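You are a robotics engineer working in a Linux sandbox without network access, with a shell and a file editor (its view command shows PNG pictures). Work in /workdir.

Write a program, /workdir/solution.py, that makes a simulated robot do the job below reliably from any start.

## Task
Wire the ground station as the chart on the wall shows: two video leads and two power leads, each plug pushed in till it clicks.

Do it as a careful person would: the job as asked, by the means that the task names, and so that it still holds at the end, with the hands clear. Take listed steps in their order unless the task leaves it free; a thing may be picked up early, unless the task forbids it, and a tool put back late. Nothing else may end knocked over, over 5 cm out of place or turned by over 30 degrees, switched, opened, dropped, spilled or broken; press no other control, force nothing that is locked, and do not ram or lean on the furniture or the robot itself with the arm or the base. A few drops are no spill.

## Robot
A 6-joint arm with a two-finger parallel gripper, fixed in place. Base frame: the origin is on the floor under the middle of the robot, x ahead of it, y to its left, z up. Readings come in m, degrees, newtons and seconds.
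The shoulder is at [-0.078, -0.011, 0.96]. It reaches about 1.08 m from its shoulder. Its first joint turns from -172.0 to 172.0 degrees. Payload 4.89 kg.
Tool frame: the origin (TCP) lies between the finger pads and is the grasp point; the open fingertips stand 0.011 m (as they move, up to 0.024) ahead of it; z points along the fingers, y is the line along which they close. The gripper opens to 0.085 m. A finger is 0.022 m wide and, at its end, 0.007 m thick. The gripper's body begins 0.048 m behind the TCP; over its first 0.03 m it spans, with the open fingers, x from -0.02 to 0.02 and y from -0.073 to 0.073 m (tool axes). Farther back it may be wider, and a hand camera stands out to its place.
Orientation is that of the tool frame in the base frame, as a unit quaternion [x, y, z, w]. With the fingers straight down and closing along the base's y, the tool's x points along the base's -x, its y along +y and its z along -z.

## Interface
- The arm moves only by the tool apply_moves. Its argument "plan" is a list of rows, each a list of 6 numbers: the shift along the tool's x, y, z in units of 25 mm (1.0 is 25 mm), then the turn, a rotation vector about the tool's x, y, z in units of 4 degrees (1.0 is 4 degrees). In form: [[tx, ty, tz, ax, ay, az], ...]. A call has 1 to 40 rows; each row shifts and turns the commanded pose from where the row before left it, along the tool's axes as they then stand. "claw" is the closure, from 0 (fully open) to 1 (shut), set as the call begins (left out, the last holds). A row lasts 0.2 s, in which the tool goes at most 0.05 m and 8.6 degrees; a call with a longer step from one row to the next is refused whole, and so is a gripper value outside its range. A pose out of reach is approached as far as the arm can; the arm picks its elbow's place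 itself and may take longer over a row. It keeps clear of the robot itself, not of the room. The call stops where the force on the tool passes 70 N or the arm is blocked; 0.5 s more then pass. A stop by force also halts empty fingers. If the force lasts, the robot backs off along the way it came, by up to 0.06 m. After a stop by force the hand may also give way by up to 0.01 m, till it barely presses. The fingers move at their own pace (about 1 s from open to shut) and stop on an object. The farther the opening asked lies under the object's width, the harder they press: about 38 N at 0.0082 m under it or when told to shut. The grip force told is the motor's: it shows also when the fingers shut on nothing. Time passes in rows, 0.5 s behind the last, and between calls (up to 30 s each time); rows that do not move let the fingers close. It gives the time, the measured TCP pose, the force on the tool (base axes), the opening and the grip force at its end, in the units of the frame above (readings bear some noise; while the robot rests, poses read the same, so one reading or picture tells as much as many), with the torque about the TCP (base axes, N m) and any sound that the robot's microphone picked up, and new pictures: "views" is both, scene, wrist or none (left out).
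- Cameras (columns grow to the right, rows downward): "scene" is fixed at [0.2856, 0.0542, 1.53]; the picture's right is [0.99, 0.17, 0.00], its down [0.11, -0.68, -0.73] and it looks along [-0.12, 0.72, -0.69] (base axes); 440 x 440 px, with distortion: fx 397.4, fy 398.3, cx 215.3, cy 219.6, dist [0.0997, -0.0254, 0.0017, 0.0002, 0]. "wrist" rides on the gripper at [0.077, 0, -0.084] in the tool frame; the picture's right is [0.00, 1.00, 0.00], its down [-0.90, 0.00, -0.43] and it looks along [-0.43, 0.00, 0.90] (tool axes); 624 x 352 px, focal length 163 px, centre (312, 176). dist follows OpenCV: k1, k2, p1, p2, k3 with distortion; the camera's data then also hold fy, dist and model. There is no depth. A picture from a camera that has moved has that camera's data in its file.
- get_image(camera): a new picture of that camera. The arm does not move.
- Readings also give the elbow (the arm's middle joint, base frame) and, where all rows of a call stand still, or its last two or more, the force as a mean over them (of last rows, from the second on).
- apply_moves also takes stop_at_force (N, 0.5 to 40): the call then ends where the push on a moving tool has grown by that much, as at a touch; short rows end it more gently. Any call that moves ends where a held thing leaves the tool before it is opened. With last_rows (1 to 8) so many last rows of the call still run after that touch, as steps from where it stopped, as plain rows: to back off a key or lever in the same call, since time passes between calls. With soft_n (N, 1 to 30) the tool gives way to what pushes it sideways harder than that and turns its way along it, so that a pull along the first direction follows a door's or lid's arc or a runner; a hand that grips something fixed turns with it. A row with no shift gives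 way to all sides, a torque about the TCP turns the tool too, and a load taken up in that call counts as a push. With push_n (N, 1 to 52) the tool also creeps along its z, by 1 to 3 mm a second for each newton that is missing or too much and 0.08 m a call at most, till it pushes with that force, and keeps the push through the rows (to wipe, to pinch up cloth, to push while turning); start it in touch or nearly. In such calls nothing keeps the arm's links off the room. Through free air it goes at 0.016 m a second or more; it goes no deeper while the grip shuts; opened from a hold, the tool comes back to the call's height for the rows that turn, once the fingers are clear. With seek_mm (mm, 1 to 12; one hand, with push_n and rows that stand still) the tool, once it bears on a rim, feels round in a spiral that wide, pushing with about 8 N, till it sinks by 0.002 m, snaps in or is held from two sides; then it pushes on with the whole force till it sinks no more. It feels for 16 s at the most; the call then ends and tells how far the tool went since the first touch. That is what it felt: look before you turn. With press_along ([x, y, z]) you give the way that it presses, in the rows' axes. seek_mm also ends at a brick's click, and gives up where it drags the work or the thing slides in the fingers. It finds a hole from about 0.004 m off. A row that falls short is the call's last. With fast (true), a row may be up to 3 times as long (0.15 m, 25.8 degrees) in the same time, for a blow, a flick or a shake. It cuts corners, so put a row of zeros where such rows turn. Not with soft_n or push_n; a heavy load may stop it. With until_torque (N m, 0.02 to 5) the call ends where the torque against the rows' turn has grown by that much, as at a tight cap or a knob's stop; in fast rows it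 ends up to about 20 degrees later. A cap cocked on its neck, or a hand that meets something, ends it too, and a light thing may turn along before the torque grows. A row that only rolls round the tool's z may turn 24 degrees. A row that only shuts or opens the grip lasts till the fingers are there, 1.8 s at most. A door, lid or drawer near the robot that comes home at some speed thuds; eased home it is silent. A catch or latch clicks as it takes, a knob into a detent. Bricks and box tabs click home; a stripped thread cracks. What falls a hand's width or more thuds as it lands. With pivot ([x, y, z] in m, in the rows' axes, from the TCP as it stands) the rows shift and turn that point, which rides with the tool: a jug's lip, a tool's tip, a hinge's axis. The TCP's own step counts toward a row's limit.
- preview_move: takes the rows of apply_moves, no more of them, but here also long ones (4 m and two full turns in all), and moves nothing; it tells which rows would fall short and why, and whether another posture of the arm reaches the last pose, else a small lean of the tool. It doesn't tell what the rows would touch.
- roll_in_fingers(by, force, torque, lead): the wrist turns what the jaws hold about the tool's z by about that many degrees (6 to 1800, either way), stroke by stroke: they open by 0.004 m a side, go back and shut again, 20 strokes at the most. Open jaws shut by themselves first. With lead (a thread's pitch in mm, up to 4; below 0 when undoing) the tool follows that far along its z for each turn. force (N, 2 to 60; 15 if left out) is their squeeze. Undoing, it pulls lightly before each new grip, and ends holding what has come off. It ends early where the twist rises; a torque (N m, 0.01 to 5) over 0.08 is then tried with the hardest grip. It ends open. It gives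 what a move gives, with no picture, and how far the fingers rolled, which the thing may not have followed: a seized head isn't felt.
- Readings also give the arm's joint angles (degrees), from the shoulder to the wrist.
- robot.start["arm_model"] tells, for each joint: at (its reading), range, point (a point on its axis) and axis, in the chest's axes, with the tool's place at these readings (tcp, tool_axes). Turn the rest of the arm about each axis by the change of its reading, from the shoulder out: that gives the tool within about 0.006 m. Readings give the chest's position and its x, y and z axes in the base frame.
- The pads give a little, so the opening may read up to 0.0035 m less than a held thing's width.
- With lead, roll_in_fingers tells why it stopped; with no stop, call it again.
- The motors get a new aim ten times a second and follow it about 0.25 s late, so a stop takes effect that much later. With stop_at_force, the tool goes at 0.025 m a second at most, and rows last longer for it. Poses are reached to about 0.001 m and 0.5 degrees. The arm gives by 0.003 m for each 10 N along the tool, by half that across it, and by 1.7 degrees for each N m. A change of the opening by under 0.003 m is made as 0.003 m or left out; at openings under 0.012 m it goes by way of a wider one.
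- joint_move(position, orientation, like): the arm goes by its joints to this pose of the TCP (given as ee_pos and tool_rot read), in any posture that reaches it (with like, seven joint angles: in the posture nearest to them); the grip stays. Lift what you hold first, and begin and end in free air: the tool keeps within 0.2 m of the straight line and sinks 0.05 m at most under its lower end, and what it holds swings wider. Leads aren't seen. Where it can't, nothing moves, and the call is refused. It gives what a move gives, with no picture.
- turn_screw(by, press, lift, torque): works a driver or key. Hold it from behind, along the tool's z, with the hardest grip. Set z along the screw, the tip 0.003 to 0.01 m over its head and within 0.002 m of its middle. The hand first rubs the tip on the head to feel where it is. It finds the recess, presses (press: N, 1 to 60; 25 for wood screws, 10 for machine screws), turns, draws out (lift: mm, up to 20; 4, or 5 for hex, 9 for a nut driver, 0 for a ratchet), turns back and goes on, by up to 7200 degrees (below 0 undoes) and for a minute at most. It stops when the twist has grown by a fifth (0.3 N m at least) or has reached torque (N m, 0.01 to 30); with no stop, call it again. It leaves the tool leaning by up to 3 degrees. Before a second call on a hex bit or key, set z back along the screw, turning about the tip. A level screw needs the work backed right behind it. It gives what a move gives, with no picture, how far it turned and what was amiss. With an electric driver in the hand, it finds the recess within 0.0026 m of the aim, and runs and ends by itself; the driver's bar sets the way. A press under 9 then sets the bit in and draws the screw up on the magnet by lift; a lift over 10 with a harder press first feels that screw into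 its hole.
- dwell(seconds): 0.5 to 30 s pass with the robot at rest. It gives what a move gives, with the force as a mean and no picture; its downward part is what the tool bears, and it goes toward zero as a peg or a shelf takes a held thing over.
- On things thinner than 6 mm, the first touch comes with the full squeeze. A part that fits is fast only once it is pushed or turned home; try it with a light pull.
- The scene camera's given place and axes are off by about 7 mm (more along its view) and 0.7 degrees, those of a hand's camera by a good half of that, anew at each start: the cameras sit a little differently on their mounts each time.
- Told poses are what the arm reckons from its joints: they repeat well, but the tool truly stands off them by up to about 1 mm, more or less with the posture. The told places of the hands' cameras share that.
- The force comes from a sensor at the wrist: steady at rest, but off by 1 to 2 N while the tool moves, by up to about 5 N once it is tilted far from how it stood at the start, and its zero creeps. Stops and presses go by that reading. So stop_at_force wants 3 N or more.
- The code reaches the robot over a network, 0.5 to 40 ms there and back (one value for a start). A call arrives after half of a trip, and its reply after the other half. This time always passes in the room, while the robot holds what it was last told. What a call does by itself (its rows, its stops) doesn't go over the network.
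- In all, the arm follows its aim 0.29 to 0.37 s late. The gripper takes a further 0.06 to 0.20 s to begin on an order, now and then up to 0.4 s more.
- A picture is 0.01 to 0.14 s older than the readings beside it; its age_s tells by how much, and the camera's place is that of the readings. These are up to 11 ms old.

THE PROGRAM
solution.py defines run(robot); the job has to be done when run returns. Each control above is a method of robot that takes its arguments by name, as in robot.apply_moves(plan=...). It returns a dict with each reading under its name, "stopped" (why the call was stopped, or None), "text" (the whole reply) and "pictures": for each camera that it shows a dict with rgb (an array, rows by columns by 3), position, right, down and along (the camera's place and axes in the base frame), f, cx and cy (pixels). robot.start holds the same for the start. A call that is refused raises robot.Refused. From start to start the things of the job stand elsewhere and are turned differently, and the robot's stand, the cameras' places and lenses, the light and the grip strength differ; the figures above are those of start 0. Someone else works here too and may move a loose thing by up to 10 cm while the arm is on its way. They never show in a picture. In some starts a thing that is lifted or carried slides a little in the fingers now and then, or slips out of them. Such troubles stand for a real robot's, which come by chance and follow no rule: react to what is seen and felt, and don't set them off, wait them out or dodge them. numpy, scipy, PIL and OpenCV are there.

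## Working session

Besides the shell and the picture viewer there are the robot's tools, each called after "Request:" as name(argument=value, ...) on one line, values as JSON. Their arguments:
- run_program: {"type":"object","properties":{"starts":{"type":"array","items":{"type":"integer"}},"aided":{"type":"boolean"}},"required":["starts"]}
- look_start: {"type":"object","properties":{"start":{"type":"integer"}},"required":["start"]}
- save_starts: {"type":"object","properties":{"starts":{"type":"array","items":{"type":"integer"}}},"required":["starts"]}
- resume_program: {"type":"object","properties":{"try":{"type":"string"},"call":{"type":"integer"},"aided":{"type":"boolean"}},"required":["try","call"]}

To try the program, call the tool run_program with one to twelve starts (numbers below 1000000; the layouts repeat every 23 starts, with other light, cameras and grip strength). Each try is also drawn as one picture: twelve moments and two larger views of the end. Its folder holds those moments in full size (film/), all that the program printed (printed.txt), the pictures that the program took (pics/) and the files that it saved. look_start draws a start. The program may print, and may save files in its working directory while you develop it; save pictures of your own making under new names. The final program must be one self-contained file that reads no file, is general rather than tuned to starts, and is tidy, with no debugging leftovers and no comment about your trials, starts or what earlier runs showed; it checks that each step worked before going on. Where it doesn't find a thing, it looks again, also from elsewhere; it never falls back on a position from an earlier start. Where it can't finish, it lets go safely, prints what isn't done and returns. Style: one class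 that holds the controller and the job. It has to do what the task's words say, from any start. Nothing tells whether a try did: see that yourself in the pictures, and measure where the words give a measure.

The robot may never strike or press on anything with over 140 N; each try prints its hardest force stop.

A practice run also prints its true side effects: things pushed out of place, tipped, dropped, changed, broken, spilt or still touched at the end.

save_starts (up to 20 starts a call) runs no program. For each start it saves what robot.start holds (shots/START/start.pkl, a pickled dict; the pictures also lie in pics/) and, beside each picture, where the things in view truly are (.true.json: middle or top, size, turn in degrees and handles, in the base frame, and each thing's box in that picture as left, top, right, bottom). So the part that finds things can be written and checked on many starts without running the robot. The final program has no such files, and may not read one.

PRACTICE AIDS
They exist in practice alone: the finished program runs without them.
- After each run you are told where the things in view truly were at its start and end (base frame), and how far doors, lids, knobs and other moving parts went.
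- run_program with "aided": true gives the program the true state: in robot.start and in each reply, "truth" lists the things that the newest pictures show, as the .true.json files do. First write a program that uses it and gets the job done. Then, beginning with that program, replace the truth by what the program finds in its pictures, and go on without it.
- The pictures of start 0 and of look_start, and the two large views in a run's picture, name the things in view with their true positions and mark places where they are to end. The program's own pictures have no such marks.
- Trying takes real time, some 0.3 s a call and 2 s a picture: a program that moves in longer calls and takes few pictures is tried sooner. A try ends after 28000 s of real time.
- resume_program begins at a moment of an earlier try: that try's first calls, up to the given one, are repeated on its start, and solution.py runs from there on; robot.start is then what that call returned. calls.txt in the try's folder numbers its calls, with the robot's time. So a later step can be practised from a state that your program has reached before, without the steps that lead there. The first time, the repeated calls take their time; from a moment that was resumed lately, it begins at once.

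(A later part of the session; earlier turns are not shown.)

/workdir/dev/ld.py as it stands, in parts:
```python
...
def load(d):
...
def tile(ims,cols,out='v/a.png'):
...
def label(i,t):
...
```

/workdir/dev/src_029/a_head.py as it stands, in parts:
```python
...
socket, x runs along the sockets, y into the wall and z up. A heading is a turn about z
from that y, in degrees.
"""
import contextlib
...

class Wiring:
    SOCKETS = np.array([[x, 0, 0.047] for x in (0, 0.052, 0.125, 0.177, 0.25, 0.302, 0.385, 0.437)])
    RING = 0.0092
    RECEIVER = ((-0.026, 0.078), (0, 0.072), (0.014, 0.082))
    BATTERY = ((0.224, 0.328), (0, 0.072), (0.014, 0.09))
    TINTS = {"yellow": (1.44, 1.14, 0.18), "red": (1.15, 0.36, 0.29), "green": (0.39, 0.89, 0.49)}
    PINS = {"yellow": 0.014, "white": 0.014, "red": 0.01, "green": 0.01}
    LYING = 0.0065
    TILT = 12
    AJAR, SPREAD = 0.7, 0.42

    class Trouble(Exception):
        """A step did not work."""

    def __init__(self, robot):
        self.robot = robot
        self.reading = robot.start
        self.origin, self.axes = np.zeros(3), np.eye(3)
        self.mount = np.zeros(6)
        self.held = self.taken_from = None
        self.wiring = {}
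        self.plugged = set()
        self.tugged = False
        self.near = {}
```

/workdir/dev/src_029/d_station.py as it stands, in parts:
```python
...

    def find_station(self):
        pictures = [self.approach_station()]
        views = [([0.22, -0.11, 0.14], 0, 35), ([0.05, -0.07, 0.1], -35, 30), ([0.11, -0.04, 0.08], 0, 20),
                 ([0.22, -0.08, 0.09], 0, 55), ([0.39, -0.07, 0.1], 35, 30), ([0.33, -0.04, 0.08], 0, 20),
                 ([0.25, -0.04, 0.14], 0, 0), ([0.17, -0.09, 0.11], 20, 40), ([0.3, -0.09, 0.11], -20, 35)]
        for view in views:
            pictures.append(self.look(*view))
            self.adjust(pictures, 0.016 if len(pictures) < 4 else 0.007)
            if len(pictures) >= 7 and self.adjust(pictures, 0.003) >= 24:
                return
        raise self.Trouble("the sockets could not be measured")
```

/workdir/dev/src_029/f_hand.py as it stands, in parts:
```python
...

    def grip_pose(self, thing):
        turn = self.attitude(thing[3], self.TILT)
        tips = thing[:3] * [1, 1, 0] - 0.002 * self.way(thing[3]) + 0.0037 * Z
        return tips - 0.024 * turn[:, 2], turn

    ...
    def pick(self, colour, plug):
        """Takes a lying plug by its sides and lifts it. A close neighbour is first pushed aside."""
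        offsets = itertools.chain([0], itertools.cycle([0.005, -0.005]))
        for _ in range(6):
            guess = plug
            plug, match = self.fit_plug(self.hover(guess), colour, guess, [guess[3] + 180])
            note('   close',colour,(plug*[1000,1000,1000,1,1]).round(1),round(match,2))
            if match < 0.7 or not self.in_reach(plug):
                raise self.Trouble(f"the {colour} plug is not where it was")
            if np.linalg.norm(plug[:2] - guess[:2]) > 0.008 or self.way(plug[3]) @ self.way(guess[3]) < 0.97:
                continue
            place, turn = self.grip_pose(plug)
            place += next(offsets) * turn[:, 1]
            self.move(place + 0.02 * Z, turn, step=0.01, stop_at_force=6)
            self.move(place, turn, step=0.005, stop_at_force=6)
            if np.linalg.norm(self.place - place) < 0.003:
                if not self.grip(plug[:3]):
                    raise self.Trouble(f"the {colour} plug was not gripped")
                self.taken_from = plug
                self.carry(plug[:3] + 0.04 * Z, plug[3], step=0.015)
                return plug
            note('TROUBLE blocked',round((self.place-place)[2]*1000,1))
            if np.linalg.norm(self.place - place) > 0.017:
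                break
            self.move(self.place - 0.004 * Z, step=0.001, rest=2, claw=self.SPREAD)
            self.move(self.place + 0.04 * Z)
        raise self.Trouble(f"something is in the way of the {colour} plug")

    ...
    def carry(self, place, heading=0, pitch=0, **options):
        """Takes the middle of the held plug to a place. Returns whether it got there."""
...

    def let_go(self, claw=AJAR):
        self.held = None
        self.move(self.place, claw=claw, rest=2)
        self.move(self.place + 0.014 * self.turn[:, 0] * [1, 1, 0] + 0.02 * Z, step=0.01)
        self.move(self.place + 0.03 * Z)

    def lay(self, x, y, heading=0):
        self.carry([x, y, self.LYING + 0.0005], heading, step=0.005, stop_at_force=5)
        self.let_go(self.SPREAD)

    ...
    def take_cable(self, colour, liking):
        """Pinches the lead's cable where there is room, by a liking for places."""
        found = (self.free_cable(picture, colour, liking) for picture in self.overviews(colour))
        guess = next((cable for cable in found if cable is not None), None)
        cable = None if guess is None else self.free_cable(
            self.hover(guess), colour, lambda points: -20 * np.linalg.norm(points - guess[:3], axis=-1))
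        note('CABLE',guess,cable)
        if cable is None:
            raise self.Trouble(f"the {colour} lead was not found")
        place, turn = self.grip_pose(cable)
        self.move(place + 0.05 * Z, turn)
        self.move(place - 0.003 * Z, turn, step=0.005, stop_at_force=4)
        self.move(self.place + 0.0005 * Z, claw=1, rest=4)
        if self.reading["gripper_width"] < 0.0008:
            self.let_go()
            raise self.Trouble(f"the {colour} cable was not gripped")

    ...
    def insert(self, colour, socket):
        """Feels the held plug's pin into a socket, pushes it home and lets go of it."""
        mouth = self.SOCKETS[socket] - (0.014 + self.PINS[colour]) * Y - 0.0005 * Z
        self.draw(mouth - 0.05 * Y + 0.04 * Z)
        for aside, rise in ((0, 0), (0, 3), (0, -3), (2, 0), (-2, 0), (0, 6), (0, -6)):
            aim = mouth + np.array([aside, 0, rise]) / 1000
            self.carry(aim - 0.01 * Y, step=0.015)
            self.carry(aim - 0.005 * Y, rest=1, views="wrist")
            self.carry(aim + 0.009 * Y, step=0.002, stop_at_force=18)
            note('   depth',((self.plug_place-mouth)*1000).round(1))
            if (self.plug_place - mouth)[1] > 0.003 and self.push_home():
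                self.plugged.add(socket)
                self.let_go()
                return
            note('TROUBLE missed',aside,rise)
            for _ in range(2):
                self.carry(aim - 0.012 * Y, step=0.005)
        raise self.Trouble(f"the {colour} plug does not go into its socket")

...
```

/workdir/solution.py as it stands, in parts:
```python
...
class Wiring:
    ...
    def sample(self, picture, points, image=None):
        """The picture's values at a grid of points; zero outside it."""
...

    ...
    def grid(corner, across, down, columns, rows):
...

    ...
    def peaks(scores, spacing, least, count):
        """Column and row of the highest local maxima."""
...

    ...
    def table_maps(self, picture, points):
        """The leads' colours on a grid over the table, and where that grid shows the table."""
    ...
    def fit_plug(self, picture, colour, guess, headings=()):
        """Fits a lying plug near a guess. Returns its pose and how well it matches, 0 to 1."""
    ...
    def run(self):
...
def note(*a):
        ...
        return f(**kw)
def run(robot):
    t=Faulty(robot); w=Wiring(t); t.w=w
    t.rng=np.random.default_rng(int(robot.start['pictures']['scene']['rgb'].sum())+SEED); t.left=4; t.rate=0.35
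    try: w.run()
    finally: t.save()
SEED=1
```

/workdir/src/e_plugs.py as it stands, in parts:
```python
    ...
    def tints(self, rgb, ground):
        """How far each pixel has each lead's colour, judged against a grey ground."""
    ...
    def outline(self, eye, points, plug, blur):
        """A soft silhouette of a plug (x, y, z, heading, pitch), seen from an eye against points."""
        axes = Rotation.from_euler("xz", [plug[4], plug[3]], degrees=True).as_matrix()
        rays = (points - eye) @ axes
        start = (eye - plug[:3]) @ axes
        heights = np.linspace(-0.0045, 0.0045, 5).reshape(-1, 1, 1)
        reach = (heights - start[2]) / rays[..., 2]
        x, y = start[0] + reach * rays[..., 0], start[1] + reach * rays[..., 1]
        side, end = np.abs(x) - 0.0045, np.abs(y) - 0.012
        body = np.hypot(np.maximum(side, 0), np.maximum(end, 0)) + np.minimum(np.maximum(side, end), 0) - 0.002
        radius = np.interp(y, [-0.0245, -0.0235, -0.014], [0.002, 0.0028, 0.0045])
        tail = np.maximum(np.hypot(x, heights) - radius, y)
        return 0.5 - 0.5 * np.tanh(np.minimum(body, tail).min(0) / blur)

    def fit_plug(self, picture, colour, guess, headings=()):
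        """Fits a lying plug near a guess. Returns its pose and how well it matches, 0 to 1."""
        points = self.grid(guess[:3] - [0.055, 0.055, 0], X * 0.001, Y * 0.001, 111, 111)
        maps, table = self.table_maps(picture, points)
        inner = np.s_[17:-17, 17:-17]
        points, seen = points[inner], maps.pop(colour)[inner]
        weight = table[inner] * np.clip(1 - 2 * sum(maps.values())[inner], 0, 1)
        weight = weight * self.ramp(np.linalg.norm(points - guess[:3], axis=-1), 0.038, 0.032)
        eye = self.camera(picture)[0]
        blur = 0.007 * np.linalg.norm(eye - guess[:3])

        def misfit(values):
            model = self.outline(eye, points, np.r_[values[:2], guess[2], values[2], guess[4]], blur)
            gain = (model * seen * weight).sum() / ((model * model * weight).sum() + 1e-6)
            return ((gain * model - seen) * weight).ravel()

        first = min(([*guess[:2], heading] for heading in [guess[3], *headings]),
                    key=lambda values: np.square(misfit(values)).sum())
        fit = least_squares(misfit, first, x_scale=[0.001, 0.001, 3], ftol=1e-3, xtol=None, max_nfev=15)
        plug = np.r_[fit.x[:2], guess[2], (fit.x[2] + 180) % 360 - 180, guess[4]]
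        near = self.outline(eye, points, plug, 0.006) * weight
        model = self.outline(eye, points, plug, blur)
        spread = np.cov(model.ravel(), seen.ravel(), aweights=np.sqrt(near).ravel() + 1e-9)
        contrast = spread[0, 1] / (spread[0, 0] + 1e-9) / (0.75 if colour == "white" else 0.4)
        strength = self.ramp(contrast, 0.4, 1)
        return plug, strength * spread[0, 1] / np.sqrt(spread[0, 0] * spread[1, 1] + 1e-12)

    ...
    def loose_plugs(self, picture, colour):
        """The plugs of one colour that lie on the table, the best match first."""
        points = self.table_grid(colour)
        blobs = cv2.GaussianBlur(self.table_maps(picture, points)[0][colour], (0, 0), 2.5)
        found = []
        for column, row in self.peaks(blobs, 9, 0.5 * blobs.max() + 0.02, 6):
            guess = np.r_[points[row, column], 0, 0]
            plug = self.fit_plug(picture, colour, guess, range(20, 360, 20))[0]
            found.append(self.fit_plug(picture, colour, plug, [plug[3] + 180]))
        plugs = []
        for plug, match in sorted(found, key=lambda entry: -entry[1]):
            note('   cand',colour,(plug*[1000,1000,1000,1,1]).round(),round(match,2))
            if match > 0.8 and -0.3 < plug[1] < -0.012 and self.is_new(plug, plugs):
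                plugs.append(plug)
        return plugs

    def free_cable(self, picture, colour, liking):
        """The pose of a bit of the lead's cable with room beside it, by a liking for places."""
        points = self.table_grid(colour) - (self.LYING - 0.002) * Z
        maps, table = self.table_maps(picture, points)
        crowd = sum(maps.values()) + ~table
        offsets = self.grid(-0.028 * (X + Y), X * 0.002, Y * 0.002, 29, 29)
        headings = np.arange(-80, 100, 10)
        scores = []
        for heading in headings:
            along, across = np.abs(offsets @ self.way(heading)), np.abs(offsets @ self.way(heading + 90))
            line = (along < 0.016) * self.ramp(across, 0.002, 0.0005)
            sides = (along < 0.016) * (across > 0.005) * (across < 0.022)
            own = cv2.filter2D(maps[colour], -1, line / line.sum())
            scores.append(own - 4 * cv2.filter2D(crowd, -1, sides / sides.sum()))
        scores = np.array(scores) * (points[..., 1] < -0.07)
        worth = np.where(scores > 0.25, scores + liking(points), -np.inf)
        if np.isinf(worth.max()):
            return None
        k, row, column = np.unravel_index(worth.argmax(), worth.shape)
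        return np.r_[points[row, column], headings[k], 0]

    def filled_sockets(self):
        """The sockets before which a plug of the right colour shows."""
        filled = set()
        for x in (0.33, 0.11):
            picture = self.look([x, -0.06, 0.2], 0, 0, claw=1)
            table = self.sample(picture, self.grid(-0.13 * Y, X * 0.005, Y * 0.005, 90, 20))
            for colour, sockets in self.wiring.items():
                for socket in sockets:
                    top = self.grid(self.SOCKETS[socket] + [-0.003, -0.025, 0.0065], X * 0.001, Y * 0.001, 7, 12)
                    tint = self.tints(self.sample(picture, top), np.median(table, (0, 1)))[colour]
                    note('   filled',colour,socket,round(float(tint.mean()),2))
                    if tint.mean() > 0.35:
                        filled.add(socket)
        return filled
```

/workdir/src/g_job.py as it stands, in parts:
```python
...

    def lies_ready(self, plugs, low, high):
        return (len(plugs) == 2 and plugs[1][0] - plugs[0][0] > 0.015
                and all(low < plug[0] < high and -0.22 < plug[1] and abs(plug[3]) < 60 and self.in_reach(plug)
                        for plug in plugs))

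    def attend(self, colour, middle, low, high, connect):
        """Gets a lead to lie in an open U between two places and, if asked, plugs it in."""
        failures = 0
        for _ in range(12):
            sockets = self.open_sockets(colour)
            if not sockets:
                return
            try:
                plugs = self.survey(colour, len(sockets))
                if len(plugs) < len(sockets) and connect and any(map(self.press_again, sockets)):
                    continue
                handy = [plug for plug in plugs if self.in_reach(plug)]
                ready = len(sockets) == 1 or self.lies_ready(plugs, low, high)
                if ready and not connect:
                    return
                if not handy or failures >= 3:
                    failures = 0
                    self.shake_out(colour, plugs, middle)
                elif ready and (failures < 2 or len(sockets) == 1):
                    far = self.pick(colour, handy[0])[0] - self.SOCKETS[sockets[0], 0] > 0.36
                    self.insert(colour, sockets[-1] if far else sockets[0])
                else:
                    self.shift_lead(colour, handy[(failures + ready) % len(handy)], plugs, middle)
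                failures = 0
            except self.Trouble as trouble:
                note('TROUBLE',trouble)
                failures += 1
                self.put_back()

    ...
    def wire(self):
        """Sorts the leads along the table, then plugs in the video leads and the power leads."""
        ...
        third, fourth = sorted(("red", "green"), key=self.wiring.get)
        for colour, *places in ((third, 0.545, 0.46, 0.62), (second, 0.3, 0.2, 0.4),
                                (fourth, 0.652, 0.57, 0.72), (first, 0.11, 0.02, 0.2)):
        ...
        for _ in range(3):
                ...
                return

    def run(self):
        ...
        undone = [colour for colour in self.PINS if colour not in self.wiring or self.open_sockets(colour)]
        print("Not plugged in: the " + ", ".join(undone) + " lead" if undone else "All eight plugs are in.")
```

View /workdir/runs/030_start3/film.png

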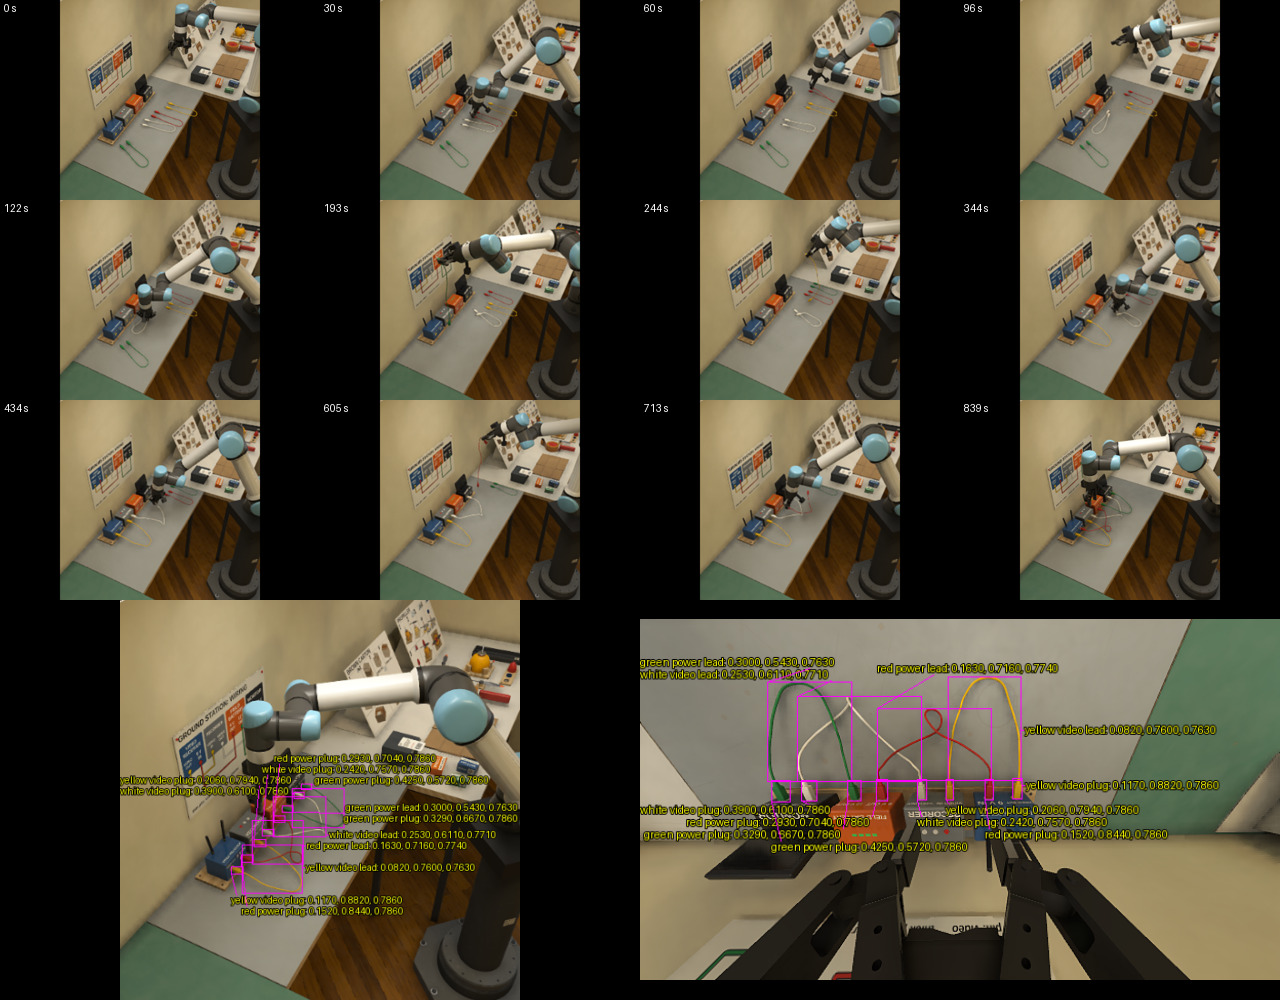

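```bash
cd /workdir && grep -v truth runs/030_start21/trace.txt | grep -n -B12 -A22 -m1 "not where it was" | cut -c1-170; grep -B3 "not where it was" runs/030_start3/trace.txt runs/030_start1/trace.txt | cut -c1-170
```

```text
39-   cand red [568. -90.   6. -13.   0.] 0.98
40-   cand red [509. -85.   6.  -3.   0.] 0.98
41-SURVEY red [array([568., -90., -13.]), array([509., -85.,  -3.])]
42-  #33 apply t=76 p=[ 219.9 -129.5  239. ] hd=0.2 tilt=0.0 F=[ 0.6 -0.4  0.1] w=26.0 {'views': 'wrist', 'claw': 0.7} 10  
43-   cand white [ 171. -123.    6.  -11.    0.] 0.94
44-   cand white [ 125. -117.    6.   -7.    0.] 0.91
45-   cand white [  90. -311.    6.   95.    0.] 0.62
46-   cand white [-218. -314.    6.   22.    0.] 0.2
47-SURVEY white [array([ 171., -123.,  -11.]), array([ 125., -117.,   -7.])]
48-  #34 apply t=78 p=[ 124.6 -122.7  117.4] hd=-7.0 tilt=11.7 F=[-0.1 -0.3  0. ] w=26.0 {'claw': 0.7} 4  
49-  #35 apply t=79 p=[ 123.2 -123.7   77.2] hd=-6.6 tilt=12.2 F=[ 0.3 -0.7  0.4] w=26.0 {'views': 'wrist'} 3  
50-   close white [ 126.6 -116.1    6.5   -8.5    0. ] 0.63
51:TROUBLE the white plug is not where it was
52-  #36 apply t=80 p=[ 123.5 -123.6  109.6] hd=-6.6 tilt=12.2 F=[-0.4 -0.5 -0.8] w=26.0 {} 1  
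53-  #37 apply t=82 p=[ 171.7 -130.1  240.2] hd=-0.2 tilt=0.0 F=[-0.4  0.1 -0.6] w=26.0 {'views': 'wrist', 'claw': 0.7} 5  
54-   cand white [ 172. -123.    6.  -13.    0.] 0.95
55-   cand white [ 126. -117.    6.   -8.    0.] 0.94
56-   cand white [  89. -311.    6.   94.    0.] 0.6
57-   cand white [-218. -314.    6.   33.    0.] 0.31
58-SURVEY white [array([ 172., -123.,  -13.]), array([ 126., -117.,   -8.])]
59-  #38 apply t=84 p=[ 170.2 -129.7  117.3] hd=-12.5 tilt=12.0 F=[-0.2 -0.2  0. ] w=26.0 {'claw': 0.7} 4  
60-  #39 apply t=85 p=[ 169.6 -130.    77.5] hd=-13.0 tilt=11.8 F=[ 0.1 -0.5  0. ] w=26.0 {'views': 'wrist'} 3  
61-   close white [ 171.9 -122.6    6.5  -12.     0. ] 0.5
62-TROUBLE the white plug is not where it was
63-  #40 apply t=86 p=[ 169.7 -130.1  109.6] hd=-13.0 tilt=11.8 F=[-0.3 -0.7 -0.5] w=26.0 {} 1  
64-  #41 apply t=88 p=[ 171.5 -130.9  239.8] hd=0.0 tilt=0.3 F=[-0.1  0.2 -0.4] w=26.0 {'views': 'wrist', 'claw': 0.7} 5  
65-   cand white [ 172. -123.    6.  -13.    0.] 0.95
66-   cand white [ 126. -117.    6.   -9.    0.] 0.94
67-   cand white [  87. -312.    6.   96.    0.] 0.57
68-   cand white [-217. -314.    6.   34.    0.] 0.35
69-SURVEY white [array([ 172., -123.,  -13.]), array([ 126., -117.,   -9.])]
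70-  #42 apply t=90 p=[ 125.4 -124.   116.9] hd=-8.4 tilt=11.9 F=[-0.2 -0.6  0. ] w=26.0 {'claw': 0.7} 4  
71-  #43 apply t=91 p=[ 124.  -123.7   77.6] hd=-8.5 tilt=12.1 F=[-0.1 -0.3  0. ] w=26.0 {'views': 'wrist'} 2  
72-   close white [ 126.9 -115.9    6.5   -9.3    0. ] 0.63
73-TROUBLE the white plug is not where it was
runs/030_start3/trace.txt-  #146 apply t=327 p=[ 300.1 -137.3  116.9] hd=30.6 tilt=11.6 F=[ 0.6 -0.8  0.9] w=25.9 {'claw': 0.7} 5  
runs/030_start3/trace.txt-  #147 apply t=328 p=[ 299.9 -137.    77.7] hd=31.1 tilt=12.2 F=[ 0.6 -0.5  0.6] w=25.9 {'views': 'wrist'} 2  
runs/030_start3/trace.txt-   close white [ 295.5 -131.2    6.5   30.7    0. ] 0.64
runs/030_start3/trace.txt:TROUBLE the white plug is not where it was
--
runs/030_start3/trace.txt-  #150 apply t=332 p=[ 299.8 -137.   117.2] hd=31.1 tilt=12.1 F=[ 0.7 -1.1  1. ] w=25.9 {'claw': 0.7} 5  
runs/030_start3/trace.txt-  #151 apply t=333 p=[ 299.9 -137.    76.9] hd=30.4 tilt=12.0 F=[ 0.4 -0.8  1.1] w=25.9 {'views': 'wrist'} 3  
runs/030_start3/trace.txt-   close white [ 295.2 -130.9    6.5   31.3    0. ] 0.6
runs/030_start3/trace.txt:TROUBLE the white plug is not where it was
--
runs/030_start1/trace.txt-  #246 apply t=493 p=[343.4 -72.8 117.7] hd=7.3 tilt=11.9 F=[-0.4 -0.7 -0.8] w=26.0 {'claw': 0.7} 7  
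runs/030_start1/trace.txt-  #247 apply t=494 p=[344.2 -71.6  76.9] hd=7.3 tilt=12.0 F=[ 0.  -0.4  0. ] w=26.0 {'views': 'wrist'} 3  
runs/030_start1/trace.txt-   close red [ 346.3  -67.2    6.5 -167.     0. ] 0.85
runs/030_start1/trace.txt:TROUBLE the red plug is not where it was
--
runs/030_start1/trace.txt-  #266 apply t=564 p=[431.  -43.3 116.3] hd=-5.5 tilt=11.7 F=[-0.3 -1.3 -0.8] w=25.6 {'claw': 0.7} 5  
runs/030_start1/trace.txt-  #267 apply t=566 p=[430.7 -41.9  77.3] hd=-5.5 tilt=12.2 F=[-0.5 -0.8 -1. ] w=25.6 {'views': 'wrist'} 2  
runs/030_start1/trace.txt-   close red [ 432.4  -37.9    6.5 -164.4    0. ] 0.95
runs/030_start1/trace.txt:TROUBLE the red plug is not where it was
```

```bash
cd /workdir && cat > dev/gain3.py <<'E'
from ld import *
import solution,re
solution.note=lambda *a:None
orig=Wiring.ramp
last={}
def ramp(v,lo,hi):
    if (lo,hi)==(0.4,1) and np.ndim(v)==0: last['g']=float(v); return 1.0
    return orig(v,lo,hi)
Wiring.ramp=staticmethod(ramp)
ims=[]
for d in sys.argv[1:]:
    try: w,L=load(d)
    except Exception as e: continue
    i=None; out=[]
    for line in open(d+'/trace.txt'):
        m=re.match(r'  #(\d+)',line)
        if m: i=int(m.group(1))
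        m=re.match(r'\s+(close) (white) \[(.*)\] ([\d.]+)',line)
        if m and 'wrist' in L[i][2].get('pictures',{}):
            g=np.array(m.group(3).split(),float)/[1000,1000,1000,1,1]; g[2]=0.0065
            pic=L[i][2]['pictures']['wrist']
            p,mt=w.fit_plug(pic,m.group(2),g)
            out.append((i,round(float(mt),2),round(last['g']*0.75,2)))
            if last['g']*0.75<0.7 or mt<0.8:
                pts=w.grid(g[:3]+[-0.055,0.055,0],X*.001,-Y*.001,111,111)
                ims+=[label(cv2.resize(w.sample(pic,pts),None,fx=2,fy=2),d[-9:]+' %d'%i),cv2.resize(np.dstack([w.table_maps(pic,pts)[0]['white']*255]*3),None,fx=2,fy=2)]
    low=[o for o in out if o[2]<0.8 or o[1]<0.85]
    if low: print(d[5:],low)
if ims: tile(ims[:32],8)
E
python3 dev/gain3.py runs/030_* runs/029_* runs/028_* runs/027_* runs/026_* runs/017_* runs/016_* runs/015_*
```

```text
030_start14 [(51, 0.79, 0.81)]
030_start17 [(35, 0.85, 0.78)]
030_start21 [(35, 0.79, 0.66), (39, 0.79, 0.58), (43, 0.78, 0.66)]
030_start3 [(147, 0.74, 0.69), (151, 0.74, 0.66)]
029_start121 [(35, 0.82, 0.65), (134, 0.85, 0.78)]
029_start123 [(35, 0.78, 0.62)]
026_start0 [(34, 0.78, 0.82), (44, 0.67, 0.68)]
026_start6 [(12, 0.89, 0.79)]
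017_start100 [(12, 0.84, 0.72)]
017_start107 [(12, 0.79, 0.67)]
016_start2 [(197, 0.67, 0.53)]
016_start21 [(12, 0.79, 0.66), (24, 0.82, 0.68), (64, 0.77, 0.83), (69, 0.8, 0.86), (74, 0.79, 0.85), (79, 0.82, 0.89), (89, 0.77, 0.83), (94, 0.8, 0.86), (99, 0.83, 0.89), (104, 0.83, 0.9), (111, 0.8, 0.82)]
016_start6 [(231, 0.87, 0.78)]
015_start19 [(150, 0.83, 0.78)]
```

View /workdir/v/a.png

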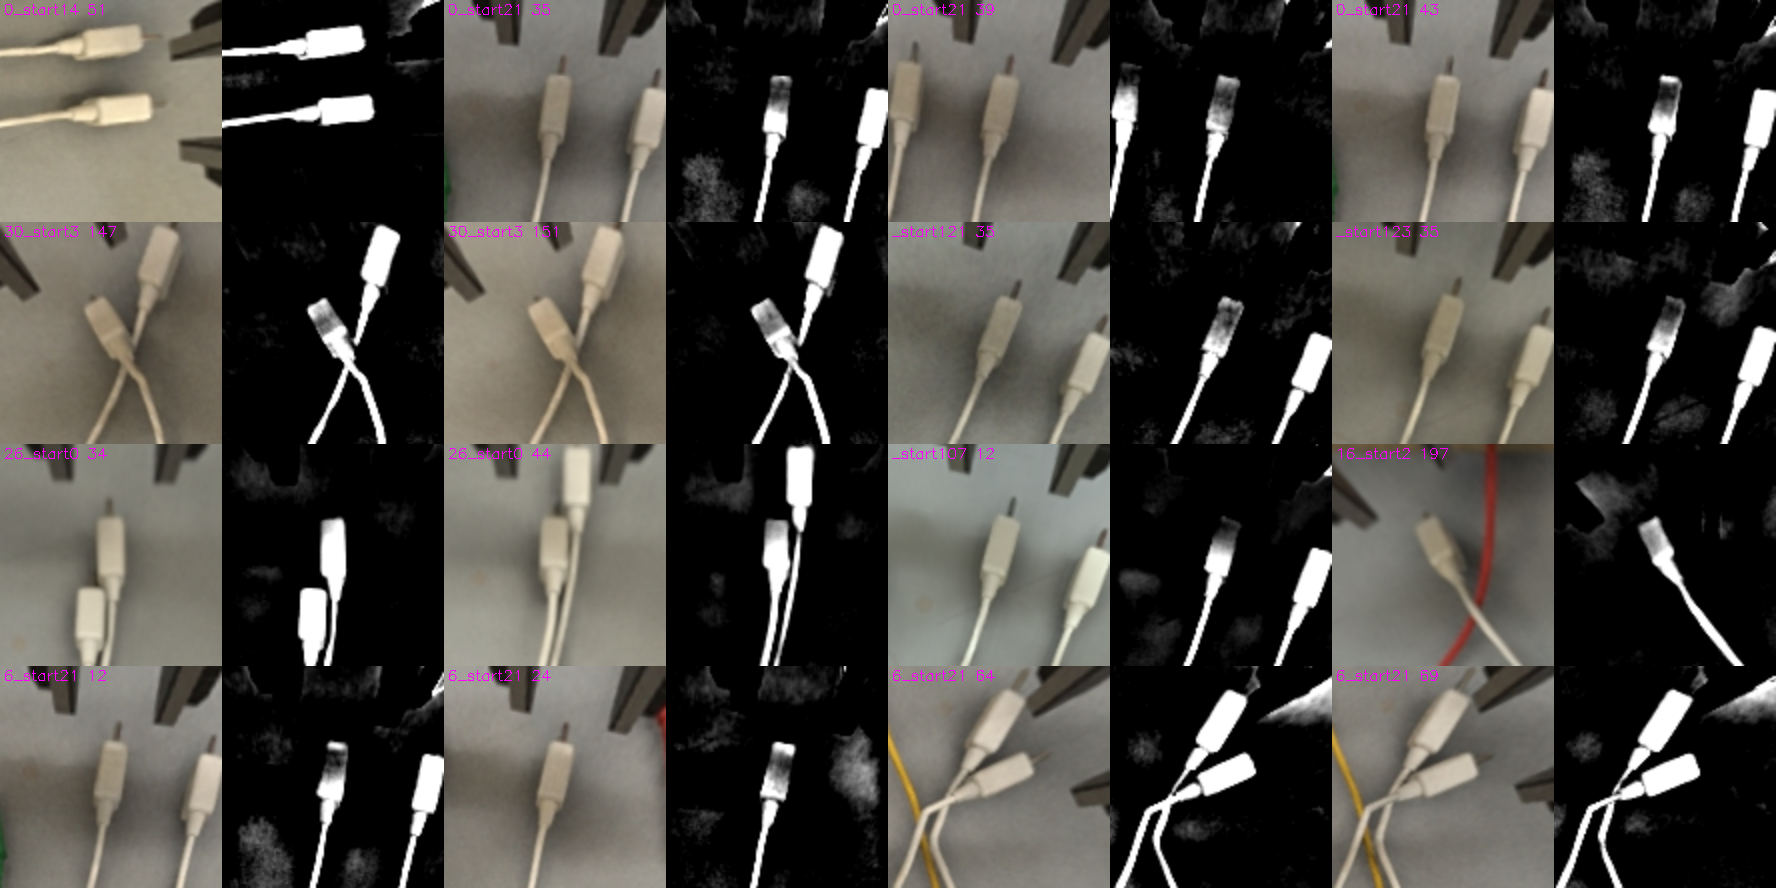

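```bash
cd /workdir && python3 - <<'E'
def sub(p,a,b):
    s=open(p).read(); assert s.count(a)==1,(a,s.count(a)); open(p,'w').write(s.replace(a,b))
p='src/e_plugs.py'
sub(p,"""        contrast = spread[0, 1] / (spread[0, 0] + 1e-9) / (0.75 if colour == "white" else 0.4)
        strength = self.ramp(contrast, 0.4, 1)
""","""        strength = self.ramp(spread[0, 1] / (spread[0, 0] + 1e-9), 0.4 * contrast, contrast)
""")
sub(p,"def fit_plug(self, picture, colour, guess, headings=()):","def fit_plug(self, picture, colour, guess, headings, contrast=0.4):")
sub(p,"found.append(self.fit_plug(picture, colour, plug, [plug[3] + 180]))","found.append(self.fit_plug(picture, colour, plug, [plug[3] + 180], contrast))")
sub(p,"""        found = []
        for column, row in self.peaks(blobs""","""        contrast = 0.75 if colour == "white" else 0.4
        found = []
        for column, row in self.peaks(blobs""")
sub('src/f_hand.py',"if match < 0.7 or","if match < 0.6 or")
E
cat > dev/final.py <<'E'
"""builds the finished solution.py from src"""
import glob,re
s=''.join(open(f).read() for f in sorted(glob.glob('/workdir/src/*.py')))
s=''.join(l for l in s.splitlines(True) if not re.match(r'\s*note\(',l))
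s=s.replace('self.carry(aim - 0.005 * Y, rest=1, views="wrist")','self.carry(aim - 0.005 * Y, rest=1)')
s=re.sub(r'\n+(    # ---- )',r'\n\n\1',s)
s=s.rstrip()+'\n\n\ndef run(robot):\n    Wiring(robot).run()\n'
assert 'note(' not in s
open('/workdir/solution.py','w').write(s)
E
python3 dev/final.py; wc solution.py; awk 'length>110{print FILENAME": "FNR": "length}' solution.py; python3 -m pyflakes solution.py 2>&1 | head; python3 -m pycodestyle --max-line-length=115 solution.py 2>&1 | head
```

```text
  738  4374 37831 solution.py
solution.py: 353: 111
solution.py: 438: 113
python3.13: No module named pyflakes
python3.13: No module named pycodestyle
```

```bash
cd /workdir && python3 - <<'E'
def sub(p,a,b):
    s=open(p).read(); assert s.count(a)==1,(a,s.count(a)); open(p,'w').write(s.replace(a,b))
p='src/a_head.py'
sub(p,"""from that y, in degrees.
""","""from that y, in degrees. A plug's pose is (x, y, z, heading, pitch), taken at its middle.
""")
sub(p,"""class Wiring:
    SOCKETS""","""class Wiring:
    \"\"\"Finds the station, reads its chart, sorts the leads on the table and plugs them in.\"\"\"

    # The station: the sockets' mouths, the radius of their rings, and the two boxes it is known by.
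    SOCKETS""")
sub(p,"""    TINTS = {""","""    # The leads: their colours against grey, their pins' lengths, and the height of a lying plug.
    TINTS = {""")
sub(p,"""    TILT = 12
""","""    # The hand: its lean toward a held plug's pin, and two closures that leave room round a plug.
    TILT = 12
""")
sub(p,"""        self.mount = np.zeros(6)
        self.held = self.taken_from = None
        self.wiring = {}
        self.plugged = set()
        self.tugged = False
        self.near = {}
""","""        self.mount = np.zeros(6)  # shift and turn of the hand camera from its told place
        self.held = None          # the held plug's middle in the tool's axes
        self.taken_from = None    # the pose in which that plug lay
        self.wiring = {}          # each lead's two sockets
        self.near = {}            # each lead's last known x
        self.plugged = set()      # the sockets whose plug has clicked
        self.tugged = False       # whether a plug may have been pulled out again
""")
p='src/d_station.py'
sub(p,"""    def find_station(self):
""","""    def find_station(self):
        \"\"\"Measures the sockets from several sides.\"\"\"
""")
p='src/e_plugs.py'
sub(p,'''"""A soft silhouette of a plug (x, y, z, heading, pitch), seen from an eye against points."""''','''"""A soft silhouette of a plug, seen from an eye against a grid of points."""''')
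sub(p,"""        body = np.hypot(np.maximum(side, 0), np.maximum(end, 0)) + np.minimum(np.maximum(side, end), 0) - 0.002
""","""        body = np.hypot(side.clip(0), end.clip(0)) + np.minimum(np.maximum(side, end), 0) - 0.002
""")
sub(p,"""                    top = self.grid(self.SOCKETS[socket] + [-0.003, -0.025, 0.0065], X * 0.001, Y * 0.001, 7, 12)
                    tint = self.tints(self.sample(picture, top), np.median(table, (0, 1)))[colour]
""","""                    corner = self.SOCKETS[socket] + [-0.003, -0.025, 0.0065]
                    top = self.sample(picture, self.grid(corner, X * 0.001, Y * 0.001, 7, 12))
                    tint = self.tints(top, np.median(table, (0, 1)))[colour]
""")
sub(p,'''"""The pose of a bit of the lead's cable with room beside it, by a liking for places."""''','''"""The pose of a bit of the lead's cable with room beside it; `liking` scores the places."""''')
p='src/f_hand.py'
sub(p,'''"""Pinches the lead's cable where there is room, by a liking for places."""''','''"""Pinches the lead's cable where there is room; `liking` scores the places."""''')
sub(p,"""    def grip_pose(self, thing):
""","""    def grip_pose(self, thing):
        \"\"\"The tool's place and axes with the fingertips beside a lying thing, just off the table.\"\"\"
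""")
sub(p,"""    def let_go(self, claw=AJAR):
""","""    def let_go(self, claw=AJAR):
        \"\"\"Opens the fingers and draws them back and up.\"\"\"
""")
sub(p,"""    def lay(self, x, y, heading=0):
""","""    def lay(self, x, y, heading=0):
        \"\"\"Sets the held plug down on the table.\"\"\"
""")
p='src/g_job.py'
sub(p,"""    def lies_ready(self, plugs, low, high):
""","""    def lies_ready(self, plugs, low, high):
        \"\"\"Whether both plugs lie side by side between two places, pointing toward the station.\"\"\"
""")
sub(p,"""                note('TROUBLE',trouble)
""","""                note('TROUBLE',trouble)
                print("Trying again:", trouble)
""")
sub(p,"""                    far = self.pick(colour, handy[0])[0] - self.SOCKETS[sockets[0], 0] > 0.36
""","""                    # Going to a far socket first would drag the lead's other plug under the others.
                    far = self.pick(colour, handy[0])[0] - self.SOCKETS[sockets[0], 0] > 0.36
""")
sub(p,"""        for colour, *places in ((third, 0.545,""","""        # Each lead comes with the x at which it is laid and the two between which it may stay.
        for colour, *places in ((third, 0.545,""")
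sub(p,"""        print("Not plugged in: the " + ", ".join(undone) + " lead" if undone else "All eight plugs are in.")""","""        print("Leads not plugged in: " + ", ".join(undone) if undone else "All eight plugs are in.")""")
E
python3 dev/final.py; sed -n 1,110p solution.py; python3 -c "import solution"
```

```text
"""Wires the ground station as its wall chart shows.

All places are in the station's frame: the origin lies on the table under the leftmost
socket, x runs along the sockets, y into the wall and z up. A heading is a turn about z
from that y, in degrees. A plug's pose is (x, y, z, heading, pitch), taken at its middle.
"""
import contextlib
import itertools

import cv2
import numpy as np
from scipy.optimize import least_squares
from scipy.spatial.transform import Rotation

X, Y, Z = np.eye(3)


class Wiring:
    """Finds the station, reads its chart, sorts the leads on the table and plugs them in."""

    # The station: the sockets' mouths, the radius of their rings, and the two boxes it is known by.
    SOCKETS = np.array([[x, 0, 0.047] for x in (0, 0.052, 0.125, 0.177, 0.25, 0.302, 0.385, 0.437)])
    RING = 0.0092
    RECEIVER = ((-0.026, 0.078), (0, 0.072), (0.014, 0.082))
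    BATTERY = ((0.224, 0.328), (0, 0.072), (0.014, 0.09))
    # The leads: their colours against grey, their pins' lengths, and the height of a lying plug.
    TINTS = {"yellow": (1.44, 1.14, 0.18), "red": (1.15, 0.36, 0.29), "green": (0.39, 0.89, 0.49)}
    PINS = {"yellow": 0.014, "white": 0.014, "red": 0.01, "green": 0.01}
    LYING = 0.0065
    # The hand: its lean toward a held plug's pin, and two closures that leave room round a plug.
    TILT = 12
    AJAR, SPREAD = 0.7, 0.42

    class Trouble(Exception):
        """A step did not work."""

    def __init__(self, robot):
        self.robot = robot
        self.reading = robot.start
        self.origin, self.axes = np.zeros(3), np.eye(3)
        self.mount = np.zeros(6)  # shift and turn of the hand camera from its told place
        self.held = None          # the held plug's middle in the tool's axes
        self.taken_from = None    # the pose in which that plug lay
        self.wiring = {}          # each lead's two sockets
        self.near = {}            # each lead's last known x
        self.plugged = set()      # the sockets whose plug has clicked
        self.tugged = False       # whether a plug may have been pulled out again

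    # ---- moving

    @staticmethod
    def way(heading):
        return np.array([-np.sin(np.radians(heading)), np.cos(np.radians(heading)), 0])

    @staticmethod
    def attitude(heading, tilt):
        """Tool axes with the fingers leaning toward a heading and the camera behind them."""
        upright = np.column_stack([-Y, -X, -Z])
        return Rotation.from_euler("xz", [tilt, heading], degrees=True).as_matrix() @ upright

    def set_station(self, pose):
        self.origin = np.array(pose[:3])
        self.axes = Rotation.from_rotvec(Z * pose[3]).as_matrix()

    @property
    def place(self):
        return (np.array(self.reading["ee_pos"]) - self.origin) @ self.axes

    @property
    def turn(self):
        return self.axes.T @ Rotation.from_quat(self.reading["tool_rot"]).as_matrix()

    def heard(self, sound):
        return sound in str(self.reading.get("heard"))

    def move(self, place, turn=None, step=0.04, rest=0, smooth=False, **options):
        """Goes straight to a pose. Returns whether it got there."""
        start = self.turn
        shift = np.asarray(place) - self.place
        spin = np.zeros(3) if turn is None else Rotation.from_matrix(start.T @ turn).as_rotvec()
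        count = max(1, np.linalg.norm(shift) / step, np.degrees(np.linalg.norm(spin)) / (4 if smooth else 8))
        shares = np.linspace(0, 1, min(int(np.ceil(count)), 40 - rest) + 1)
        if smooth:
            shares -= np.sin(2 * np.pi * shares) / (2 * np.pi)
        plan = []
        for done, share in zip(shares, np.diff(shares)):
            axes = start @ Rotation.from_rotvec(spin * done).as_matrix()
            plan.append((np.r_[shift @ axes / 0.025, np.degrees(spin) / 4] * share).tolist())
        self.reading = self.robot.apply_moves(plan=plan + [[0] * 6] * rest, **options)
        self.tugged |= self.heard("pop")
        return not self.reading["stopped"] and np.linalg.norm(place - self.place) < 0.015

    def look(self, place, heading, tilt, **options):
        self.move(place, self.attitude(heading, tilt), rest=1, views="wrist", **options)
        return self.reading["pictures"]["wrist"]

    # ---- cameras

    def camera(self, picture):
        """Place and axes of a picture's camera, the hand camera's true mount allowed for."""
        axes = np.column_stack([picture[key] for key in ("right", "down", "along")])
        axes = Rotation.from_matrix(axes).as_matrix()
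        place = picture["position"] + axes @ self.mount[:3]
        axes = axes @ Rotation.from_rotvec(self.mount[3:]).as_matrix()
        return (place - self.origin) @ self.axes, self.axes.T @ axes

    @staticmethod
    def lens(picture):
        matrix = np.array([[picture["f"], 0, picture["cx"] - 0.5],
                           [0, picture.get("fy", picture["f"]), picture["cy"] - 0.5], [0, 0, 1]])
```

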